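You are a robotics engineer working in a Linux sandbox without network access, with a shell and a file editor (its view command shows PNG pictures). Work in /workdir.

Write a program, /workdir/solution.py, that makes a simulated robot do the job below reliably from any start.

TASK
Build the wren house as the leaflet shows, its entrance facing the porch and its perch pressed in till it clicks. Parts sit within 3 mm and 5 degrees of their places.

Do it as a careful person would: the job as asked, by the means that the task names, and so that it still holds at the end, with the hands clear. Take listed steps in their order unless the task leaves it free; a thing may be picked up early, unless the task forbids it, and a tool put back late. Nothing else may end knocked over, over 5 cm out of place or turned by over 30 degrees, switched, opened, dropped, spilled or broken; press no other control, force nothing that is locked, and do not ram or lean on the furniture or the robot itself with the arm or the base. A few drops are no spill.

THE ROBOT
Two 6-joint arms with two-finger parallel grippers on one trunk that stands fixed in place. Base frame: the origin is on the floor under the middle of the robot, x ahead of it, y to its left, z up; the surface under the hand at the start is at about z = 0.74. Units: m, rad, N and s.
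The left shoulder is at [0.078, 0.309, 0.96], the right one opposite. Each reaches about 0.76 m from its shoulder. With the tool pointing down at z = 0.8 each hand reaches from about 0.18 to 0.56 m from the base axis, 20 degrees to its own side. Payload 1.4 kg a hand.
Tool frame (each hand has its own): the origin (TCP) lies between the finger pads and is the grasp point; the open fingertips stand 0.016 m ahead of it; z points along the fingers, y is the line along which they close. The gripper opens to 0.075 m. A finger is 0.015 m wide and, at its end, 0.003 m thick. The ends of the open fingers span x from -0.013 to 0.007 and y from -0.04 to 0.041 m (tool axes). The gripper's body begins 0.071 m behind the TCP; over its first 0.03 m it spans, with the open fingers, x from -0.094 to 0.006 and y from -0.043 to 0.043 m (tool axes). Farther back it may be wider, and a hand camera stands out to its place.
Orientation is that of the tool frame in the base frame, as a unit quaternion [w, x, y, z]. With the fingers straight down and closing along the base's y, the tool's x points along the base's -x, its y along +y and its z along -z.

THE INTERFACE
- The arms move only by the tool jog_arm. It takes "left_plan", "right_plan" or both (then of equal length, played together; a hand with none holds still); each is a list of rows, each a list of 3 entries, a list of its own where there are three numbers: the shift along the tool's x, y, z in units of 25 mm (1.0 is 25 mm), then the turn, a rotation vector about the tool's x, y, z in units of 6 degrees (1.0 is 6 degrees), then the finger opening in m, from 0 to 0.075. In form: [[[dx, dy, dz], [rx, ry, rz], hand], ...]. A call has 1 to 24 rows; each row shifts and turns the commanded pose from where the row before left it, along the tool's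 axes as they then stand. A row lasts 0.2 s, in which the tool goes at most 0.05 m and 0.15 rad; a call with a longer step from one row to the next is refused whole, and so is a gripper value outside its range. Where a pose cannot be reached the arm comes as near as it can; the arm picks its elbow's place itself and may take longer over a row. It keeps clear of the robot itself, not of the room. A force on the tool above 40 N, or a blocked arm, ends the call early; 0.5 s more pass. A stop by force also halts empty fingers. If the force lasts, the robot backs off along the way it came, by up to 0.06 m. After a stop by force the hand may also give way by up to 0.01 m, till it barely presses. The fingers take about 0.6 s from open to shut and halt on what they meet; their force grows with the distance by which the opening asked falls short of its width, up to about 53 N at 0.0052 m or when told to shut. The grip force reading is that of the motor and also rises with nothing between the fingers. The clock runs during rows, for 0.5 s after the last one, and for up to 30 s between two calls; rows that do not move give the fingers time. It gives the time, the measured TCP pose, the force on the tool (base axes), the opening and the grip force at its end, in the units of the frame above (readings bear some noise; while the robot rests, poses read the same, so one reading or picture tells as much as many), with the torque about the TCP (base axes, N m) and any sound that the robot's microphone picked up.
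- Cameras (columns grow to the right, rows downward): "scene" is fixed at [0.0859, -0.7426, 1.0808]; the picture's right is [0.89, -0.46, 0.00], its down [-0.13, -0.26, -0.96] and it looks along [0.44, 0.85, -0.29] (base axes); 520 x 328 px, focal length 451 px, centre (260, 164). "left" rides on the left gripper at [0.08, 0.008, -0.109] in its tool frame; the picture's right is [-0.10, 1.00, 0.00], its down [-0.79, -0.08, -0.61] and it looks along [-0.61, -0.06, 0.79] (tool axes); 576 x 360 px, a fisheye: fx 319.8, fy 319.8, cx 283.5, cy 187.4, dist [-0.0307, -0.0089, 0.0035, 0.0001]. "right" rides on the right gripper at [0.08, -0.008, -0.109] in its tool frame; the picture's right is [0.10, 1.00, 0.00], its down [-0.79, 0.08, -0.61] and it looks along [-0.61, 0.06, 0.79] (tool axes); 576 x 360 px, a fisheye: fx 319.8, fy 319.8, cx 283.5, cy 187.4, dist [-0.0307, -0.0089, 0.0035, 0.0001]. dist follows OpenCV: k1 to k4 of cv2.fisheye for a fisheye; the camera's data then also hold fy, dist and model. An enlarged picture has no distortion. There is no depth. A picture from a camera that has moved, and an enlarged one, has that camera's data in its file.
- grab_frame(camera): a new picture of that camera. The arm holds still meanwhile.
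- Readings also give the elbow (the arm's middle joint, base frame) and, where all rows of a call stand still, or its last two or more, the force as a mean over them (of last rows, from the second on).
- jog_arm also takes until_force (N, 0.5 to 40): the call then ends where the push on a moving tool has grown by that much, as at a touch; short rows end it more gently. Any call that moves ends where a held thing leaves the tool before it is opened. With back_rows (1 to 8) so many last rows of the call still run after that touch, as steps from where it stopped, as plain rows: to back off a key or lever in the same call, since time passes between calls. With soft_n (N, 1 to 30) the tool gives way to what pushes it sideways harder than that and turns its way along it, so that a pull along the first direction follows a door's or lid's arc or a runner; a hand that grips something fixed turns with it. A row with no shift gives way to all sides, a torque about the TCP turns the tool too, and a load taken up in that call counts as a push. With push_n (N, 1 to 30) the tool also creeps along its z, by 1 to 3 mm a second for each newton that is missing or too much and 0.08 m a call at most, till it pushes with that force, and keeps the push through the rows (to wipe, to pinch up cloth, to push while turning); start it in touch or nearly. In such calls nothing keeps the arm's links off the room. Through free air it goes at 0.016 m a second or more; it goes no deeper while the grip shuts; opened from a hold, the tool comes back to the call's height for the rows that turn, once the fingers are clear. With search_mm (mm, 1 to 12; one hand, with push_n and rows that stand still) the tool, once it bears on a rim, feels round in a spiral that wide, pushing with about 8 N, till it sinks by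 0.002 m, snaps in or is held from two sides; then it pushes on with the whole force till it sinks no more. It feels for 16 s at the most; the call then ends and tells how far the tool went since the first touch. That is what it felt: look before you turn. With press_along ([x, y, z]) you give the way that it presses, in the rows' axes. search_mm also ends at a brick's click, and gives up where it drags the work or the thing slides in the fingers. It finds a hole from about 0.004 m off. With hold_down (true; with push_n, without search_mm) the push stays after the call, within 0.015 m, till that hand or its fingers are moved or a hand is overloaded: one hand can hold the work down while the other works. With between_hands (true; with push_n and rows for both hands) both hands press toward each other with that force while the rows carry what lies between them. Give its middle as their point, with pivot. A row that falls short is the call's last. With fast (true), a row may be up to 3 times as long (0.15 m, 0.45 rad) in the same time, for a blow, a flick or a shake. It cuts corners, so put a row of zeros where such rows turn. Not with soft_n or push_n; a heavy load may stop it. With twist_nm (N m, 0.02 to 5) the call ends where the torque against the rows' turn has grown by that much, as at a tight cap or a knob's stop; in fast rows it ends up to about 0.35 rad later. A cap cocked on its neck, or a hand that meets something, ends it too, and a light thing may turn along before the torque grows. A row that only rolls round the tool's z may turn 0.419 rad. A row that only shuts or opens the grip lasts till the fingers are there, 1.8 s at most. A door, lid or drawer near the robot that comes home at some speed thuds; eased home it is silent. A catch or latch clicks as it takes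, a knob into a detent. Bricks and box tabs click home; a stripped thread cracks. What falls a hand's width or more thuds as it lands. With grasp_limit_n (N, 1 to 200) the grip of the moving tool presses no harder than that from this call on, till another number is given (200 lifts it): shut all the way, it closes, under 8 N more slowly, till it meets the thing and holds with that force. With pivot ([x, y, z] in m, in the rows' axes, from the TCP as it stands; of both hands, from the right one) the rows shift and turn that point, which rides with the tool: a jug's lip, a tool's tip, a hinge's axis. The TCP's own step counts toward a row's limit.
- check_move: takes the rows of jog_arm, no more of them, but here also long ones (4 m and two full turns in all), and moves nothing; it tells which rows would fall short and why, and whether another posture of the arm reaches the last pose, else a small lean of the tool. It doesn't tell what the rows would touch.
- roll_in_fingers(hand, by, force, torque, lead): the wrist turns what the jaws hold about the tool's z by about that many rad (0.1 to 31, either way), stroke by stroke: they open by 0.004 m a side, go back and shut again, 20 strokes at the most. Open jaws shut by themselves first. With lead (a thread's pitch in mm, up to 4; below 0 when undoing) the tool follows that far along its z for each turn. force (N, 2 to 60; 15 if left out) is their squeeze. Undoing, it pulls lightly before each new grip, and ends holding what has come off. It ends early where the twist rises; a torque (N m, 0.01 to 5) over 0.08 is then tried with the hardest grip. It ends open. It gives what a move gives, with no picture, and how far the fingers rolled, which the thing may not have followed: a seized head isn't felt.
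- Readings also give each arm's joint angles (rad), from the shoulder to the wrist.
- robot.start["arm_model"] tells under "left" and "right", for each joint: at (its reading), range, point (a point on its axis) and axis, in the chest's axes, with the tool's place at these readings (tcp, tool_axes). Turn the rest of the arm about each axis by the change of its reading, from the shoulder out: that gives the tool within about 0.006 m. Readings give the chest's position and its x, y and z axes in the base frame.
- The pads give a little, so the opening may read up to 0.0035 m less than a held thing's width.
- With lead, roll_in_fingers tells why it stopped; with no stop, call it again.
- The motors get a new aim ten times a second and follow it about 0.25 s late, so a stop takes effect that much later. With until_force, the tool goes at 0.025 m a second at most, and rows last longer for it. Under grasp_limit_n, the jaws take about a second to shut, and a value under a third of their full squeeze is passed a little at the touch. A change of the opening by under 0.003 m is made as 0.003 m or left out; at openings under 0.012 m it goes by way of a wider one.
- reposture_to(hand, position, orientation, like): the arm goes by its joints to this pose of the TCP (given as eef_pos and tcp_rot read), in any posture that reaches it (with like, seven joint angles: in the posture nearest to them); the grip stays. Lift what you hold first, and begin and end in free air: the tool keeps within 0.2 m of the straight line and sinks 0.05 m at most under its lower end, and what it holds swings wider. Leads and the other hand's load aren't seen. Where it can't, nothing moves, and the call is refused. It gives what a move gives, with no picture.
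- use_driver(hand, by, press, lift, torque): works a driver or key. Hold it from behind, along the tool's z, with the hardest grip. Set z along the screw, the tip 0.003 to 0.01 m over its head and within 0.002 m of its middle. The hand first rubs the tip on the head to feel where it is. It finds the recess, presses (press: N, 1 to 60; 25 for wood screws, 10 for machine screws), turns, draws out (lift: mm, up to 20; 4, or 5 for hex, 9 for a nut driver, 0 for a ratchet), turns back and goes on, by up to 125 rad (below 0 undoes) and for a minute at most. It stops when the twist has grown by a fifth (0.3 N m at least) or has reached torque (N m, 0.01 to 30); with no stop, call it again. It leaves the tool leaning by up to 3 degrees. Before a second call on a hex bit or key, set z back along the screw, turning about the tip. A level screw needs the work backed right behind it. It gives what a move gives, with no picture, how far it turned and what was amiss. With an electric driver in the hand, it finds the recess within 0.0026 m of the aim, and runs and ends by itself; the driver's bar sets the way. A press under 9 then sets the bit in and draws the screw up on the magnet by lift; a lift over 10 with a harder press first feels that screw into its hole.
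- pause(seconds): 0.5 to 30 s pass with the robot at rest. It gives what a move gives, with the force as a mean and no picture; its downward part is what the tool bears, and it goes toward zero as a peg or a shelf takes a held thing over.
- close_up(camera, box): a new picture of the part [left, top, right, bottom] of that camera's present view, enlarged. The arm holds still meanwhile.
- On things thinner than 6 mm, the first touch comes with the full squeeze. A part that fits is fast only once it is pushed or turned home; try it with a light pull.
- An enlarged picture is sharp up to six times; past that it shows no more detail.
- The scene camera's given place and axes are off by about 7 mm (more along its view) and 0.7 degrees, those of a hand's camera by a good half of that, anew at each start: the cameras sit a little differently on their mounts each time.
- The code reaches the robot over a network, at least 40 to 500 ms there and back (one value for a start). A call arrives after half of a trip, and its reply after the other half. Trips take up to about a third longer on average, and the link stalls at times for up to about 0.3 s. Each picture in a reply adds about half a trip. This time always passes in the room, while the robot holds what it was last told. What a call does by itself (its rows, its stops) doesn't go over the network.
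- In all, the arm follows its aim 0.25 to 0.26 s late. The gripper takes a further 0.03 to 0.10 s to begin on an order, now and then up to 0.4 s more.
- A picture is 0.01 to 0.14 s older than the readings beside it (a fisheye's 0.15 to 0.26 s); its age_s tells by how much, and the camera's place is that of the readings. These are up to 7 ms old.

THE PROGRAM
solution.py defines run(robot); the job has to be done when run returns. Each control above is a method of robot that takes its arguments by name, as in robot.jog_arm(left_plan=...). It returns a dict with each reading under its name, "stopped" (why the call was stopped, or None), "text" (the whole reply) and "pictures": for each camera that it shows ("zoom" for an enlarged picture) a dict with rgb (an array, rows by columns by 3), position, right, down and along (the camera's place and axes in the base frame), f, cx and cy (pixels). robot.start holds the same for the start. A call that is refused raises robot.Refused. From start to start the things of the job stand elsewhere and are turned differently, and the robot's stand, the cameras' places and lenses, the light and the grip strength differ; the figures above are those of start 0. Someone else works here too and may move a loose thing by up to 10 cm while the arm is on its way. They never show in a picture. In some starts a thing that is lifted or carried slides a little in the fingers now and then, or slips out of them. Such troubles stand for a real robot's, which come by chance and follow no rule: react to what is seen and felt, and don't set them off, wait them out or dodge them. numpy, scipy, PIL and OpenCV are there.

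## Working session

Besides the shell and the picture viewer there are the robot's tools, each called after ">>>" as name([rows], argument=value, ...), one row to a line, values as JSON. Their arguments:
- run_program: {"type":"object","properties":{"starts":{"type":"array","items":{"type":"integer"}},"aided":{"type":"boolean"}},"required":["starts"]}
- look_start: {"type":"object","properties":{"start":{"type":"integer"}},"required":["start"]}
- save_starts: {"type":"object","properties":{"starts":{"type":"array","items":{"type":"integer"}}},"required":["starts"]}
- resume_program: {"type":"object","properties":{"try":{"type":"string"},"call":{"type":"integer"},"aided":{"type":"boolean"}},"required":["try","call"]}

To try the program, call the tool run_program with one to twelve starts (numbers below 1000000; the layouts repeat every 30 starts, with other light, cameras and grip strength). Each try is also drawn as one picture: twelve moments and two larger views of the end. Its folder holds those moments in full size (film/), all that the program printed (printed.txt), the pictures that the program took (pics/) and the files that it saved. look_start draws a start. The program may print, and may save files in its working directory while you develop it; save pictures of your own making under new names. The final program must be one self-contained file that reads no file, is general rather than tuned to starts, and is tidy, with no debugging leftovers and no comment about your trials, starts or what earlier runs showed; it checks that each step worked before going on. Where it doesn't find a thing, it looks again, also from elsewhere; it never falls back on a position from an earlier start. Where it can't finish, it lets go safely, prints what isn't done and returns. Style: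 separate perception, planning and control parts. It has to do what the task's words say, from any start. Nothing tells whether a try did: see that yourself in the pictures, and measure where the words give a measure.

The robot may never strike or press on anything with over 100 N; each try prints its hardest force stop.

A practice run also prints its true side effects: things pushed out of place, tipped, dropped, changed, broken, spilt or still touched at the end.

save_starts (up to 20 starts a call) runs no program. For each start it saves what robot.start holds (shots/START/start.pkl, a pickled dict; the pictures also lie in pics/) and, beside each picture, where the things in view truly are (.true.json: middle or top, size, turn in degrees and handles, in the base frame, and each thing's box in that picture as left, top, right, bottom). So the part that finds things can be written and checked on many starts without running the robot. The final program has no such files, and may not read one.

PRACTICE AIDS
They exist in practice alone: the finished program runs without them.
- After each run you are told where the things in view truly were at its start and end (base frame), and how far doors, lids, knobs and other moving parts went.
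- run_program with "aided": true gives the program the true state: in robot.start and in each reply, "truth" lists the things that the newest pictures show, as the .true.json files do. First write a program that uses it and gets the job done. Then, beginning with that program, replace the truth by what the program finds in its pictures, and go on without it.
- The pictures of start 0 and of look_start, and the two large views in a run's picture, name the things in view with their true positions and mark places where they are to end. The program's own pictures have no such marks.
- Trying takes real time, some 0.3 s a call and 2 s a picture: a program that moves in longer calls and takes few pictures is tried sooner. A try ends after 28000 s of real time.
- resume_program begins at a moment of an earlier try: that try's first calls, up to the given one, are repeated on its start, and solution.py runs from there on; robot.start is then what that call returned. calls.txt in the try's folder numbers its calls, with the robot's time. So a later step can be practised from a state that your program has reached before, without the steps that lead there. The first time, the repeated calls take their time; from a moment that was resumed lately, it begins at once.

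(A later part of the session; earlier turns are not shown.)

```bash
cd /workdir/src; sed -n 330,604p f_plan.py
```

```text
    # ---- taking and placing

    def picking(self, hand, shape, T, bodies):
        """For each like turn and grip, the cost of taking a part that lies at T."""
        grips = GRIPS[shape]
        tools = T @ LIKE_TURNS[shape][:, None] @ grips.entries
        return self.rate(hand, tools, LIFT @ tools, grips.openings, bodies) + grips.costs

    def placing(self, hand, part, places, tools, widths):
        """For each seat in these places and each of these grips, the cost of putting a part in."""
        house, (seats, hovers) = self.scene.where(self.scene.house), place_poses(part.shape, places)
        bodies = self.scene.bodies(part)
        costs = self.rate(hand, house @ seats[:, None] @ tools, house @ hovers[:, None] @ tools, let_go(widths), bodies)
        return costs + (self.backing_costs(hand, house, bodies).min() if part.shape is PERCH else 0)

    def place_costs(self, part, place):
        """For each hand and grip, the cost of putting a part into a place."""
        grips = GRIPS[part.shape]
        return np.array([self.placing(hand, part, [place], grips.tools, grips.widths).min(0) for hand in HANDS])

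    def seat(self, part, place):
        """The best seat in a place for a part as it is held, in the floor's frame, or None."""
        costs = self.placing(part.on, part, [place], inv(part.local)[None], self.scene.gap[part.on])
        return place_poses(part.shape, [place])[0][np.argmin(costs)] if costs.min() < 3 * FAILURE else None

    def errand(self, shape):
        """The loose part of that shape to take next (one that has fallen first), its place, and a grip: one that can
        put it in, if there is one, else one from which it can be taken anew, else None."""
        scene, places = self.scene, self.scene.free_places(shape)
        loose = [part for part in scene.parts if part.shape is shape and part.on is not scene.house and not part.missing]
        takes = [np.array([self.picking(hand, shape, scene.where(part), scene.bodies(part)) for hand in HANDS]) for part in loose]
        puts = [self.place_costs(loose[0], place) for place in places]
        table = np.array([[min((take + put[:, None]).min(), take.min() + put.min() + DETOUR, 99) for put in puts] for take in takes])
        order = min(permutations(range(len(places)), len(loose)), key=lambda order: table[range(len(loose)), order].sum())
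        k = np.argmin(table[range(len(loose)), order] - 100 * np.array([part.fallen for part in loose]))
        part, place, take, put = loose[k], places[order[k]], takes[k], puts[order[k]]
        handed = np.minimum(put[::-1].min(1), DETOUR)[:, None, None]
        for costs, change in ((take + put[:, None], None), (take, self.stopover), (take + handed, self.meeting)):
            for arm, turned, index in list(cheapest(costs))[:25]:
                grip = Grip.listed(HANDS[arm], GRIPS[shape], index, LIKE_TURNS[shape][turned])
                if (self.way_out(grip.hand, scene.where(part) @ grip.entry, grip.opening)[1] > 0.005
                        and (change is None or change(part, put, grip) is not None)):
                    return part, place, grip
        return part, place, None

    def inset(self, points):
        """How far points lie inside of the part of the bench that is known to be there: that among the things on it."""
        things = [thing for thing in (self.scene.rack, self.scene.tray, self.scene.leaflet) if thing.local is not None]
        edges = ConvexHull(np.vstack([apply(thing.local, np.vstack(thing.shape.corners)) for thing in things])[:, :2]).equations
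        return -(points @ edges[:, :2].T + edges[:, 2]).max(-1)

    def open_spots(self, shape, rest, margin, bodies, step, degrees):
        """Poses in which a shape would lie, as rest does, on the bench or the tray with a margin all round."""
        scene = self.scene
        spots = flat_poses(np.mgrid[0.2:0.6:step, -0.45:0.48:step, 0:6.28:np.radians(degrees)].reshape(3, -1).T) @ rest
        spots[:, 2, 3] += [(BENCH if shape is FLOOR else scene.support(p)) * MM for p, in apply(spots, [shape.middle])]
        skin = apply(spots, shape.skin[::2])
        inside = self.inset(skin[..., :2]).min(1) > (-0.03 if shape is FLOOR else margin)
        spots, skin = spots[inside], skin[inside]
        if shape is not FLOOR:
            rim = clearance(skin, 0, [body for body in bodies if body[0] is BORDER], margin) >= margin / 2
            spots, skin, bodies = spots[rim], skin[rim], [body for body in bodies if body[0] not in (TRAY, BORDER)]
        return spots[clearance(skin, 0, bodies, margin) >= margin]

    def stopover(self, part, put, held):
        """Where a part that is held with this grip is best laid down to be taken anew, given its place_costs; or None."""
        shape, grips, bodies = part.shape, GRIPS[part.shape], self.scene.bodies(part)
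        rest, likes, put = RESTS[shape][0], LIKE_TURNS[shape], dict(zip(HANDS, put))

        def depths(tools, gaps):
            """For each like turn and each grip, how far the hand would reach below the surface."""
            centres = hand_centres((rest @ likes[:, None] @ tools).reshape(-1, 4, 4), np.tile(gaps, len(likes)))
            return (HAND_RADII - centres[..., 2]).max(1).reshape(len(likes), -1)

        def strains(arm, tools, fit):
            tools, costs = spots[:, None] @ (likes[:, None] @ tools)[fit], np.full((len(spots),) + fit.shape, np.inf)
            costs[:, fit] = self.strain(arm, tools, LIFT @ tools)
            return costs

        depth, fit = depths(held.tool[None], [let_go(held.width)]), depths(grips.tools, grips.openings) < 0.001
        if depth.min() > 0.005:
            return None
        spots = self.open_spots(shape, turn("z", self.random.uniform(0, 30)) @ rest, 0.025, bodies, 0.035, 30)
        onward = np.min([(3 * strains(arm, grips.tools, fit) + grips.costs + put[arm]).min((1, 2)) for arm in HANDS], axis=0)
        onward += 2 * np.linalg.norm(spots[:, :3, 3] - self.scene.where(part)[:3, 3], axis=1)
        costs = strains(held.hand, held.tool[None], depth < 0.005) + 200 * np.maximum(depth, 0) + onward[:, None, None]
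        for k, turned, _ in list(cheapest(costs))[:60]:
            T = pose(None, (0, 0, max(depth[turned, 0], 0))) @ spots[k] @ likes[turned]
            tool = (T @ held.tool)[None]
            if (np.isfinite(self.rate(held.hand, tool, LIFT @ tool, let_go(held.width), bodies)).all()
                    and any(np.isfinite(self.picking(arm, shape, spots[k], bodies) + put[arm]).any() for arm in HANDS)):
                return T
        return None

    def meeting(self, part, put, held):
        """A pose in mid-air for a part that is held with this grip, and the other hand's grip on it there: one that
        can put it in, given its place_costs, or else any. None if there is none."""
        shape, grips, bodies, taker = part.shape, GRIPS[part.shape], self.scene.bodies(part), OTHER[held.hand]
        giver, options = hand_centres(held.tool[None], let_go(held.width))[0], []
        costs = np.tile(np.minimum(put[HANDS.index(taker)], 3 * DETOUR) + grips.costs, (len(LIKE_TURNS[shape]), 1))
        for turned, index in cheapest(costs):
            grip = Grip.listed(taker, grips, index, LIKE_TURNS[shape][turned])
            distances = cdist(hand_centres(grip.tool[None], grip.opening)[0], giver) - HAND_RADII[:, None] - HAND_RADII
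            if distances.min() > 0.012 and len(options) < 24:
                options.append((grip, costs[turned, index]))
        if not options:
            return None
        x = self.random.uniform((0.27, -0.16, 0.92, -np.pi, -1.6, -1.6), (0.45, 0.16, 1.06, np.pi, 1.6, 1.6), (4000, 6))
        poses = np.tile(SAME, (len(x), 1, 1))
        poses[:, :3, :3] = spin(1, x[:, 5]) @ spin(0, x[:, 4]) @ spin(2, x[:, 3]) @ (DOWN @ inv(held.tool))[:3, :3]
        poses[:, :3, 3] = x[:, :3] - poses[:, :3, :3] @ shape.middle

        def strain(grip):
            return self.strain(grip.hand, poses @ grip.tool, poses @ grip.tool @ shift(z=-60))

        costs = np.array([3 * strain(grip) + cost for grip, cost in options]) + 3 * strain(held)
        for k, row in list(cheapest(costs))[:80]:
            T, grip = poses[row], options[k][0]
            rooms = [self.room(a.hand, T @ a.tool @ np.array([SAME, shift(z=-60)]), a.opening, bodies,
                               other=self.other_arm(a.hand, T @ b.tool, b.opening)) for a, b in ((held, grip), (grip, held))]
            if np.min(rooms) > 0.01 and clearance(apply(T[None], shape.skin), 0, bodies + FURNITURE) >= 0.02:
                return T, replace(grip, entry=grip.tool)
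        return None

    def refuge(self, part):
        """An open spot on which a held part can be set down as it is, or else hanging from the hand; or None."""
        scene, bodies = self.scene, self.scene.bodies(part)
        for T, margin in product((scene.where(part), DOWN @ part.local), (0.025, 0.008)):
            spots = self.open_spots(part.shape, set_on_level(part.shape, pose(T[:3, :3])), margin, bodies, 0.035, 30)
            tools = spots @ inv(part.local)
            for k, in cheapest(self.rate(part.on, tools, LIFT @ tools, let_go(scene.gap[part.on]), bodies)):
                return spots[k]
        return None

    def backing_costs(self, hand, house, bodies, other=None):
        tools, hovers = (house @ shift(y=back) @ BACKINGS for back in (5, 25))
        return self.rate(OTHER[hand], tools, hovers, 0.0, bodies, other) + 1 + BACKINGS[:, 1, 2]

    def backing(self, hand, tool):
        """In the floor's frame, the best pose for the other hand to back the house while this one is at tool."""
        costs = self.backing_costs(hand, self.scene.where(self.scene.house), self.scene.bodies(), self.other_arm(OTHER[hand], tool))
        if not np.isfinite(costs).any():
            raise Setback("the other hand cannot back the house")
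        return BACKINGS[np.argmin(costs)]

    # ---- the house's site

    def steps_left(self):
        """For each shape with loose parts, and each of its free places: the tool poses, in the floor's frame, that put
        a part in and hover before that; the openings after; for each hand and part the costs of getting those grips."""
        scene, steps = self.scene, {}
        for shape in PLACES:
            grips, later = GRIPS[shape], LEAFLET_ORDER[LEAFLET_ORDER.index(shape):]
            loose = [part for part in scene.parts if part.shape is shape and part.on is not scene.house]
            gone = [part for part in scene.parts if part.shape not in later]
            takes = np.array([[np.zeros(len(grips.costs)) if part.missing else
                               self.picking(hand, shape, scene.where(part), scene.bodies(part, scene.house, *gone)).min(0)
                               for part in loose] for hand in HANDS])
            for place in scene.free_places(shape):
                tools, hovers = ((T[:, None] @ grips.tools).reshape(-1, 4, 4) for T in place_poses(shape, [place]))
                index = np.arange(len(tools)) % len(grips.tools)
                built = [body for body in finished_house(*later[later.count(shape):]) if body[1] is not place]
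                keep = clearance(hand_centres(tools, let_go(grips.widths[index])), HAND_RADII, built) > 0.001
                keep &= ((hand_centres(tools, 0.0)[..., 2] - HAND_RADII).min(1) > -0.018) & (grips.costs[index] < grips.RESCUE)
                getting = np.minimum(takes, DETOUR * (3 if shape in BOARDS else 1) + grips.costs)
                steps.setdefault(shape, []).append((tools[keep], hovers[keep], let_go(grips.widths[index[keep]]), getting[..., index[keep]]))
        return steps

    def site_costs(self, sites, steps, thorough):
        """For each pose of the floor, the cost of these steps; unless thorough, with no regard to what is in the way."""
        scene, total = self.scene, np.zeros(len(sites))
        bodies = scene.bodies(scene.house, *scene.parts)
        for shape, places in steps.items():
            table = []
            for tools, hovers, gaps, getting in places:
                tools, hovers, row = sites[:, None] @ tools, sites[:, None] @ hovers, []
                for hand, gets in zip(HANDS, getting):
                    put = self.rate(hand, tools, hovers, gaps, bodies) if thorough else self.strain(hand, tools, hovers)
                    if shape is PERCH and thorough:
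                        put += self.backing_costs(hand, sites[:, None], bodies).min(1, keepdims=True)
                    row.append((put + gets[:, None]).min(2))
                table.append(np.min(row, axis=0))
            total += np.min([sum(costs[k] for costs, k in zip(table, order)) for order in permutations(range(len(table)))], axis=0)
        return total

    def sites(self):
        """Poses for the floor from which the house can be built, even if it ends a little off them, the best first.
        None stands for staying put."""
        scene, steps = self.scene, self.steps_left()
        now, bodies = scene.where(scene.house), scene.bodies(scene.house)
        sites = self.open_spots(FLOOR, RESTS[FLOOR][0], 0.018, bodies, 0.025, 15)
        sites = np.concatenate([now[None], sites[clearance(apply(sites, [(0, 0, 0.1)]), 0.12, FURNITURE[:1]) > 0]])
        moves = np.array([0] + [0.6 + apart(now, site)[0] / 400 + apart(now, site)[1] / 300 for site in sites[1:]])
        bounds, costs = self.site_costs(sites, steps, False) + moves, np.full(len(sites), np.inf)
        order = [k for k, in cheapest(bounds)]
        for first in range(0, len(order), 20):
            rows = order[first:first + 20]
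            if bounds[rows[0]] > np.sort(costs)[min(2, len(costs) - 1)]:
                break
            near = self.site_costs((sites[rows] @ NEAR_SITES[:, None]).reshape(-1, 4, 4), steps, True).reshape(-1, len(rows))
            costs[rows] = np.minimum(near, near[0] + 6).mean(0) + moves[rows]
        return [sites[k] if k else None for k, in cheapest(costs)]

    def can_build(self):
        """Whether the steps that are left can be done with the house where it is."""
        return np.isfinite(self.site_costs(self.scene.where(self.scene.house)[None], self.steps_left(), True)[0])

    # ---- sliding things

    def slide(self, site):
        """A grip on the floor, and the poses through which it slides the floor toward a site: all the way, if one can."""
        sliding, grips, options = Sliding(self.scene), GRIPS[FLOOR], []
        path = sliding.path(site, self.random)
        tools, standing = path[:, None] @ grips.tools, [body for body in self.scene.bodies() if body[0] is not FLOOR]
        for hand in HANDS:
            costs = self.rate(hand, tools, LIFT @ tools, grips.openings, sliding.bodies)
            costs[0] = self.picking(hand, FLOOR, sliding.now, standing)[0]
            costs = np.maximum.accumulate(costs)
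            for index in np.flatnonzero(np.isfinite(costs[1])):
                count = np.isfinite(costs[:, index]).sum()
                options.append((-count, costs[0, index] + costs[count - 1, index], hand, index))
        if not options:
            raise Setback("no hand can slide the floor")
        count, _, hand, index = min(options)
        return Grip.listed(hand, grips, index), path[1:-count]

    def landings(self, part, way):
        """Lengths by which a part can be pushed in a level direction, each with the pose in which it would then lie."""
        scene, shape, now, bodies = self.scene, part.shape, self.scene.where(part), self.scene.bodies(part)
        up = max((now[:3, :3] @ rest[2, :3] for rest in RESTS[shape]), key=lambda up: up[2])
        level = set_on_level(shape, pose(rot(np.cross(up, (0, 0, 1))) @ now[:3, :3], now[:3, 3]))
        middle = apply(now, shape.middle)
        for length in (0.025, 0.05, 0.075, 0.1):
            push, spot = pose(None, length * way), middle + length * way
            lying = shift(z=scene.support(spot)) @ push @ level
            room = clearance(apply(shift(z=3) @ np.array([lying, push @ now]), shape.skin), 0, bodies)
            if (room.max() < -0.003 or scene.support(spot) > scene.support(middle)
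                    or self.inset(spot[:2]) < min(0.03, self.inset(middle[:2]))):
                return
            if room[0] > 0:
                yield length, lying

    def pushers(self, part, heading):
        """Tool poses with both fingertips just behind a part as seen along a heading, and the opening between them."""
        scene, now = self.scene, self.scene.where(part)
        frame = pose(None, apply(now, part.shape.middle) * [1, 1, 0]) @ turn("z", heading)
        skin = apply(inv(frame) @ now, part.shape.points) / MM
        gap = min(np.ptp(skin[:, 1]) / 2, 36)
        skin = skin[np.abs(skin[:, 1]) < gap / 2 + 6]
        rear = skin[:, 0].min()
        tip = scene.support(apply(frame, ((rear - 12) * MM, 0, 0))) + 3.5
        tilts = (-30, -10, 10, 30) if skin[skin[:, 0] < rear + 8, 2].max() > tip + 3 else ()
        return [frame @ row[0] for row in pinches(rear - 12, 0, tip, (0, 180), tilts, gap, gap)], gap * MM

    def nudge(self, part):
        """For a part that cannot be taken, a grip beside it and the shift that pushes it to where many grips can."""
        scene, bodies, options = self.scene, self.scene.bodies(part), []
        for heading in np.arange(0, 360, 20) + self.random.uniform(0, 20):
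            way, (tools, gap) = turn("z", heading)[:3, 0], self.pushers(part, heading)
            if not tools:
                continue
            tools = np.array(tools)
            costs = np.array([self.rate(hand, tools, LIFT @ tools, gap, scene.bodies()) for hand in HANDS])
            for length, lying in self.landings(part, way):
                push = pose(None, (length + 0.012) * way)
                costs = np.maximum(costs, [self.rate(hand, push @ tools, LIFT @ push @ tools, gap, bodies) for hand in HANDS])
                if np.isinf(costs).all():
                    break
                choice = sum(np.exp(Grips.RESCUE - self.picking(hand, part.shape, lying, bodies)).clip(0, 1).sum() for hand in HANDS)
                arm, index = next(cheapest(costs))
                tool = inv(scene.where(part)) @ tools[index]
                options.append((costs.min() + 15 * length - np.log(choice + 1e-3), Grip(HANDS[arm], tool, tool, gap, gap), push))
        if not options:
            raise Setback(f"the {part.shape.name} can be neither taken nor pushed")
        return min(options, key=lambda option: option[0])[1:]
```

```bash
cd /workdir/src; cat h_job.py
```

```text
from g_control import *

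# ======================================================================================================================
# The job
# ======================================================================================================================


def overview(x, y, z, heading):
    return shift(x, y, z) @ turn("z", heading) @ DOWN


OVERVIEWS = {"right": [overview(330, -40, 955, 42), overview(415, -220, 960, 10), overview(235, -240, 980, 0)],
             "left": [overview(345, 130, 980, -28), overview(395, 340, 980, 0), overview(250, 340, 995, 0)]}
SPIRAL = np.array([np.interp(k, (0, 36, 48), (0, 7.5 * MM, 0)) * rot((0, 0.65 * k, 0))[:, 0] for k in range(49)])


class Builder:
    """Builds the house step by step, and looks after each step whether it worked."""

    STEPS_PER_PART = 26
    TWIN_LEAD = 25

    def __init__(self, robot):
        self.control = Control(robot)
        self.scene = self.control.scene
        self.planner = Planner(self.scene)
        self.surveys, self.steps, self.sited = 0, 0, False
        self.place = self.grip = self.setback = None
        self.spotted_from = SAME

    # ---- moving

    def go(self, hand, tool):
        for _ in range(2):
            self.control.follow(hand, self.planner.route(hand, tool))
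            if travel(self.scene.tool(hand), tool) < 0.03:
                return
        raise Setback(f"the {hand} arm falls short of its goal")

    def go_to_any(self, hand, tools):
        """Takes a hand to the first of these poses that it gets to; tells whether there was one."""
        for tool in tools:
            try:
                route = self.planner.route(hand, tool)
            except Setback:
                continue
            self.control.follow(hand, route)
            return True
        return False

    def park(self, hand):
        if travel(self.scene.tool(hand), PARKING[hand]) > 0.08:
            self.go(hand, PARKING[hand])

    def withdraw(self, hand, ways=None):
        """Takes a hand, and what it holds, straight out of a tight spot."""
        scene, planner, load = self.scene, self.planner, self.scene.load(hand)
        ways = ways if load is None else [planner.way_off(load)]
        tool = planner.way_out(hand, scene.tool(hand), scene.gap[hand], ways, load, planner.other_arm(hand))[0]
        if travel(tool, scene.tool(hand)) > 0.001:
            self.control.move(hand, tool)

    @contextmanager
    def working_at(self, hand, tool):
        """A setback in this block makes the planner shun the tool pose."""
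        try:
            yield
        except Setback:
            self.planner.shunned[hand].append(tool)
            raise

    # ---- looking

    def views(self, hand, *things):
        """A whole picture of a hand's camera, or an enlarged one where that holds all of the things."""
        points = np.vstack([apply(self.scene.where(thing), thing.shape.skin) for thing in things])
        return [self.control.look(hand, self.control.box_round(hand, points))]

    def require(self, thing, seen):
        if not seen:
            if not thing.held:
                self.scene.lose(thing)
            raise Setback(f"the {thing.shape.name} is not seen where it should be")

    def see(self, hand, thing, lead=None):
        """Measures a thing that should be in view. One that is held is known well enough if it is not."""
        root = self.scene.root(thing)
        self.require(root, self.scene.sight(self.views(hand, root, thing), thing, lead) or root.held)

    def see_at_house(self, part, hands):
        """Measures the house and a part at it with the cameras of these hands. Gives those of the two that were seen."""
        scene, seen = self.scene, set()
        if part.held:
            scene.loosen_load(part.on, 0.5)
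        for hand in hands:
            views = self.views(hand, scene.house, part)
            if scene.sight(views, scene.house):
                seen.add(scene.house)
            if part.shape is PERCH:
                views = self.views(hand, part)
                scene.loosen_house(0.5)
                scene.sight(views, scene.house)
            if scene.sight(views, part):
                seen.add(part)
        return seen

    def watch(self, hand, part):
        """Takes a free hand to one pose after another till its camera sees a part at the house. Gives what it saw."""
        self.control.fingers(hand, OPEN)
        tools, seen = self.planner.witnesses(hand, part), set()
        for first in (0, 3, 6):
            if part not in seen and self.go_to_any(hand, tools[first:first + 3]):
                seen |= self.see_at_house(part, [hand])
        return seen

    def survey(self):
        """Looks over the bench with both hands, each time from somewhat other poses, and finds the things."""
        views, aside = [], shift(*np.minimum(self.surveys, 1) * self.planner.random.uniform(-25, 25, 3))
        self.surveys += 1
        for hand, tools in OVERVIEWS.items():
            self.park(OTHER[hand])
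            self.control.fingers(hand, OPEN)
            measured = self.surveys > 1
            for tool in tools:
                if self.go_to_any(hand, [aside @ tool, tool]):
                    views.append(self.control.look(hand))
                    measured = measured or self.scene.find_fingers(self.control.look(hand, FINGER_BOX))
        self.scene.take_stock(views)

    def spot(self, hand, hunt):
        """Searches a new picture for a missing thing, and tells whether an enlarged one bears a find out."""
        scene, thing, view = self.scene, hunt.thing, self.control.look(hand)
        for other in (scene.house, scene.rack, scene.tray):
            scene.sight([view], other)
        last, self.spotted_from = thing.local, view.tool
        if scene.search([view], thing, scene.sockets(thing)):
            if scene.sight(self.views(hand, thing), thing, 0):
                return True
            thing.local, thing.missing = last, True
        hunt.searched(view)
        return False

    def find(self, thing):
        """Searches for a thing, again and again where it is likeliest to be."""
        scene, hunt = self.scene, Hunt(self.scene, thing)
        free = [hand for hand in HANDS if scene.load(hand) is None]
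        for count in range(14):
            spot, thing.fallen = hunt.next_spot(), thing.fallen or (count > 2 and thing in scene.parts)
            hands = sorted(free, key=lambda hand: np.linalg.norm(scene.tool(hand)[:3, 3] - spot))
            if count == 0 and travel(scene.tool(hands[0]), self.spotted_from) > 0.03 and self.spot(hands[0], hunt):
                return
            self.steps += 0.3
            for hand in hands:
                self.park(OTHER[hand])
                tools = self.planner.viewpoints(hand, spot)[:4]
                if self.go_to_any(hand, self.planner.random.permutation(tools)):
                    self.control.fingers(hand, OPEN)
                    if self.spot(hand, hunt):
                        return
                    break
        raise Setback(f"the {thing.shape.name} is not to be found")

    # ---- taking and letting go

    def reach(self, thing, grip):
        """Brings the open fingers to a grip on a thing. Gives the pose that they came from, or None if the thing
        turned out to lie elsewhere."""
        scene, control, hand = self.scene, self.control, grip.hand

        def miss():
            return np.abs(apply(scene.tool(hand), FINGERTIPS) - apply(scene.where(thing) @ grip.entry, FINGERTIPS)).max()

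        if not thing.held:
            self.park(OTHER[hand])
        planned = scene.where(thing) @ grip.entry
        hover = self.planner.way_out(hand, planned, grip.opening, other=self.planner.other_arm(hand))[0]
        control.fingers(hand, min(scene.gap[hand], grip.opening))
        self.go(hand, hover)
        control.fingers(hand, grip.opening)
        self.see(hand, thing, self.TWIN_LEAD)
        tool = scene.where(thing) @ grip.entry
        if travel(planned, tool) > 0.025 or np.linalg.norm((tool - planned)[:3, 3]) > 0.012:
            if thing.fallen:
                self.planner.shunned[hand].append(planned)
            return None
        hover = tool @ inv(planned) @ hover
        control.move(hand, hover, pose(tool[:3, :3], tool[:3, 3] + 0.005 * unit((hover - tool)[:3, 3])), step=0.01)
        self.see(hand, thing, self.TWIN_LEAD)
        if travel(scene.where(thing) @ grip.entry, tool) > 0.015:
            raise Setback(f"the {thing.shape.name} has been moved")
        control.settle(hand, scene.where(thing) @ grip.entry, miss, 0.001)
        return hover

    def take(self, thing, grip):
        """Shuts the fingers on a thing."""
        scene, control, hand = self.scene, self.control, grip.hand
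        with self.working_at(hand, scene.where(thing) @ grip.entry):
            hover = self.reach(thing, grip)
            if hover is None:
                return
            control.fingers(hand, SHUT)
            local = scene.grasped(thing, grip)
            if travel(grip.entry, grip.tool) > 0.001:
                control.move(hand, LIFT @ scene.tool(hand), step=0.005)
            if not -0.0035 < scene.gap[hand] - grip.width < 0.002:
                control.fingers(hand, grip.opening)
                control.move(hand, hover)
                if not thing.held:
                    scene.lose(thing)
                raise Setback(f"the fingers missed the {thing.shape.name}")
        scene.hold(thing, hand, local)
        self.grip = grip

    def nudge(self, part):
        """Pushes a part that cannot be taken to where it can; it is looked for anew in any case."""
        scene = self.scene
        try:
            grip, push = self.planner.nudge(part)
            with self.working_at(grip.hand, scene.where(part) @ grip.tool):
                if self.reach(part, grip) is not None:
                    scene.put(part, None, push @ scene.where(part), doubt(20, 15))
                    part.fallen = True
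                    self.control.move(grip.hand, scene.where(part) @ grip.tool, step=0.006, until_force=25)
                    self.withdraw(grip.hand)
        finally:
            scene.lose(part)

    def release(self, thing, opening=None):
        scene, hand = self.scene, thing.on
        scene.put(thing, None, scene.where(thing), doubt(2, 2))
        self.control.fingers(hand, opening or let_go(scene.gap[hand]))

    def lay_down(self, part, T, grip):
        """Lays a part down at T, or as nearly so as it can be with the tool at the pose grip in its frame."""
        scene, hand = self.scene, part.on
        lowest = [apply(resting, part.shape.skin)[:, 2].min() for resting in (T, T @ grip @ part.local)]
        tool = pose(None, (0, 0, max(lowest[0] - lowest[1], 0))) @ T @ grip
        self.park(OTHER[hand])
        with self.working_at(hand, tool):
            self.go(hand, LIFT @ tool)
            views = [self.control.look(hand)]
            for thing in (scene.tray, scene.house):
                scene.sight(views, thing)
            self.control.move(hand, shift(z=6) @ tool)
            self.control.move(hand, shift(z=-1) @ tool, step=0.002)
        self.release(part)
        resting = scene.resting_pose(part, T)
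        scene.put(part, None, T if resting is None else resting, doubt(3, 3))
        self.withdraw(hand)
        self.see(hand, part)

    def hand_over(self, part, T, grip):
        """Holds a part at T for the other hand to take with that grip."""
        giver = part.on
        self.park(grip.hand)
        self.go(giver, T @ inv(part.local))
        self.take(part, grip)
        if part.on == grip.hand:
            self.control.fingers(giver, let_go(self.scene.gap[giver]))
            self.scene.loosen_load(grip.hand, 3)
            self.withdraw(giver)
            self.park(giver)

    def regrip(self, part):
        """Lays a part down or hands it over, so that it can be taken with a grip that leads to its place."""
        scene, planner, hand = self.scene, self.planner, part.on
        scene.loosen_load(hand, 1.2)
        scene.sight(self.views(hand, part), part)
        put, held = planner.place_costs(part, self.place), replace(self.grip, tool=inv(part.local))
        for grip in [held.tool, self.grip.tool] + [inv(slip @ part.local) for slip in SLIPS[:4]]:
            T = planner.stopover(part, put, replace(held, tool=grip))
            if T is not None:
                return self.lay_down(part, T, grip)
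        meeting = planner.meeting(part, put, held)
        if meeting is None:
            return self.set_aside(part)
        self.hand_over(part, *meeting)

    def set_aside(self, part):
        """Sets a held part down as it is, on an open spot."""
        T = self.planner.refuge(part)
        if T is None:
            raise Setback(f"the {part.shape.name} can be laid down nowhere")
        part.fallen = True
        self.lay_down(part, T, inv(part.local))

    # ---- the steps

    def lay_floor(self):
        """Slides the floor toward where the hands can build on it best; tells whether there was a way to do so."""
        scene, house = self.scene, self.scene.house
        for site in takewhile(lambda site: site is not None, self.planner.sites()[:12]):
            try:
                grip, path = self.planner.slide(site)
            except Setback:
                continue
            self.take(house, grip)
            if house.held:
                self.control.move(grip.hand, *(shift(z=0.5) @ path @ inv(house.local))[::-3][::-1], step=0.02)
                self.release(house, grip.opening)
                self.withdraw(grip.hand, [(0, 0, 1)])
                self.see(grip.hand, house)
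                self.sited = max(apart(scene.where(house), site)) < 10
            return True
        self.sited = True
        return False

    def fetch(self, shape):
        """Takes a part of that shape, once the floor is in a fit place and the part can be taken."""
        if not (self.sited and self.planner.can_build()) and self.lay_floor():
            return
        part, self.place, grip = self.planner.errand(shape)
        if grip is None:
            return self.nudge(part)
        self.take(part, grip)
        self.withdraw(grip.hand)

    def deliver(self, part):
        """Puts a held part into its place, or changes its grip if that does not allow it."""
        scene, control, hand, shape = self.scene, self.control, part.on, part.shape
        seat = self.planner.seat(part, self.place)
        if seat is None:
            return self.regrip(part)
        fitting, aside = Fitting(scene, part, seat), ASIDE.get(shape, SAME)
        self.park(OTHER[hand])
        with self.working_at(hand, fitting.tool(-fitting.guided)):
            self.go(hand, fitting.tool(HOVER, aside))
            scene.loosen_load(hand, 1.5, 0.2)
            seen = self.see_at_house(part, [hand])
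            if travel(scene.tool(hand), fitting.tool(HOVER, aside)) > 0.03:
                return
            watched = self.watch(OTHER[hand], part)
            hands = [OTHER[hand], hand] if part in watched else [hand]
            seen |= watched | self.see_at_house(part, [hand])
            for thing in (scene.house, part):
                self.require(thing, thing in seen)
            if travel(scene.tool(hand), fitting.tool(HOVER, aside)) > 0.03:
                return
            control.move(hand, fitting.tool(10, aside), fitting.tool(5, twist(twist_of(aside) / 4)))
            (self.press if shape is PERCH else self.insert)(fitting, hands)
        self.release(part)
        if shape is not PERCH:
            self.withdraw(hand)
            self.check(part, seat, hands)
        scene.attach(part, seat)

    def aim(self, fitting, hands, dither):
        """Brings a part's leading points just before their holes."""
        hand = fitting.part.on
        self.see_at_house(fitting.part, hands)
        if travel(self.scene.tool(hand), fitting.tool(5)) > 0.025:
            raise Setback(f"the {fitting.part.shape.name} has slid in the fingers")
        self.control.settle(hand, fitting.tool(2, dither), lambda: fitting.miss(dither), 0.0007)

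    def insert(self, fitting, hands):
        """Lowers a part from just before its place into it."""
        shape, hand = fitting.part.shape, fitting.part.on
        for dither in fitting.dithers():
            self.aim(fitting, hands, dither)
            self.control.move(hand, fitting.tool(-fitting.guided - 2, dither), step=0.003, until_force=10)
            self.scene.loosen_house(3 if shape is PANEL else 1)
            if fitting.depth() > fitting.guided - 2.5:
                return
            self.control.move(hand, fitting.tool(5))
            self.scene.loosen_load(hand, 1.2, 0.2)
        raise Setback(f"the {shape.name} does not go in")

    def press(self, fitting, hands):
        """Backs the house with the free hand, finds the hole with the perch's tip, and presses it in till it clicks."""
        scene, control, perch = self.scene, self.control, fitting.part
        hand, backer = perch.on, OTHER[perch.on]
        self.see_at_house(perch, hands)
        backing = self.planner.backing(hand, fitting.tool(-fitting.guided))
        control.fingers(backer, SHUT)
        self.go(backer, scene.where(scene.house) @ shift(y=25) @ backing)
        scene.sight([control.look(backer)], scene.house)
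        control.clicked = False
        for dither in fitting.dithers():
            control.move(backer, scene.where(scene.house) @ shift(y=3) @ backing)
            control.move(backer, scene.where(scene.house) @ backing, step=0.002)
            scene.loosen_house(1)
            if not fitting.entered():
                self.aim(fitting, [hand], dither)
                control.move(hand, fitting.tool(-1, dither), step=0.002)
                self.push(perch, (1.5, 4, 7), SPIRAL)
            if fitting.entered():
                control.move(hand, fitting.squared())
                self.push(perch, (6, 13, 16, 20, 23))
            if control.clicked:
                return
            if not fitting.entered():
                control.move(hand, fitting.tool(6), step=0.003)
                scene.loosen_house(2)
        raise Setback("the perch does not click")

    def push(self, perch, forces, stirring=None):
        """Squeezes the house between the perch and the other hand with one force after another till it clicks, under
        the first of them stirring the perch through these offsets in the floor's frame; then eases off and looks."""
        scene, hand, axes = self.scene, perch.on, self.scene.where(self.scene.house)[:3, :3]
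        squeeze = Squeeze(self.control, {hand: (perch.local[:3, 3], axes[:, 1]), OTHER[hand]: (FINGERTIPS.mean(0), -axes[:, 1])})
        for newtons in forces:
            if self.control.clicked or max(map(squeeze.ground, HANDS)) > 0.02:
                break
            squeeze.to(newtons)
            if stirring is not None and newtons == forces[0]:
                squeeze.stir(hand, stirring @ axes.T)
        squeeze.to(0)
        scene.loosen_house(4)
        scene.loosen_load(hand, 0.7)
        scene.sight([self.control.look(OTHER[hand])], scene.house)
        self.see_at_house(perch, [hand])

    def check(self, part, seat, hands):
        """Looks whether a part that was let go sits in its place."""
        scene = self.scene
        scene.put(part, None, scene.where(scene.house) @ seat, doubt(2, 2))
        part.fallen = True
        self.require(part, part in self.see_at_house(part, hands) or any(part in self.watch(hand, part) for hand in HANDS))
        mm, degrees = min((apart(scene.where(scene.house) @ seat @ like, scene.where(part)) for like in LIKE_TURNS[part.shape]), key=sum)
        if mm > 2.7 or degrees > 4:
            raise Setback(f"the {part.shape.name} sits {mm:.1f} mm and {degrees:.1f} degrees off its place")

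    # ---- the whole

    def left_to_do(self):
        left = list(LEAFLET_ORDER)
        for part in self.scene.parts:
            if part.on is self.scene.house:
                left.remove(part.shape)
        return left

    def step(self):
        scene, shape = self.scene, self.left_to_do()[0]
        bases = [scene.house, scene.tray] + [scene.rack] * (shape in BOARDS)
        missing = [thing for thing in bases + [part for part in scene.parts if part.shape is shape] if thing.missing]
        held = [part for part in scene.parts if part.held]
        if any(thing.local is None for thing in (scene.house, scene.rack, scene.tray)):
            self.survey()
        elif missing:
            self.find(missing[0])
        elif held:
            self.deliver(held[0])
        else:
            self.fetch(shape)

    def attempt(self, action, *arguments):
        """Does something; tells whether that went without a setback."""
        try:
            action(*arguments)
        except Setback as setback:
            self.setback = setback
            return False
        return True

    def free_hands(self):
        """Takes both hands out of tight spots. A perch that is in its hole would drag the house along, so it is let go."""
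        scene, perch = self.scene, self.scene.parts[-1]
        if scene.house.held:
            self.release(scene.house, self.grip.opening)
        if perch.held and Fitting(scene, perch, PLACES[PERCH][0]).entered():
            self.release(perch)
        for hand in HANDS:
            self.attempt(self.withdraw, hand)

    def add_part(self):
        """Takes steps till one more part is in its place; tells whether that came about."""
        count, self.steps = len(self.left_to_do()), 0
        while self.steps < self.STEPS_PER_PART:
            self.steps += 1
            if not self.attempt(self.step):
                self.free_hands()
            if len(self.left_to_do()) < count:
                return True
        return False

    def finish(self):
        """Lays down what is still held and takes the hands away."""
        for part in self.scene.parts:
            if part.held:
                self.attempt(self.set_aside, part)
        self.free_hands()
        for hand in HANDS + HANDS:
            self.attempt(self.park, hand)

    def build(self):
        done = all(self.add_part() for _ in LEAFLET_ORDER)
        if not done:
            print(f"Not in place: {', '.join(shape.name for shape in self.left_to_do())}. Last setback: {self.setback}.")
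        self.finish()


def run(robot):
    Builder(robot).build()
```

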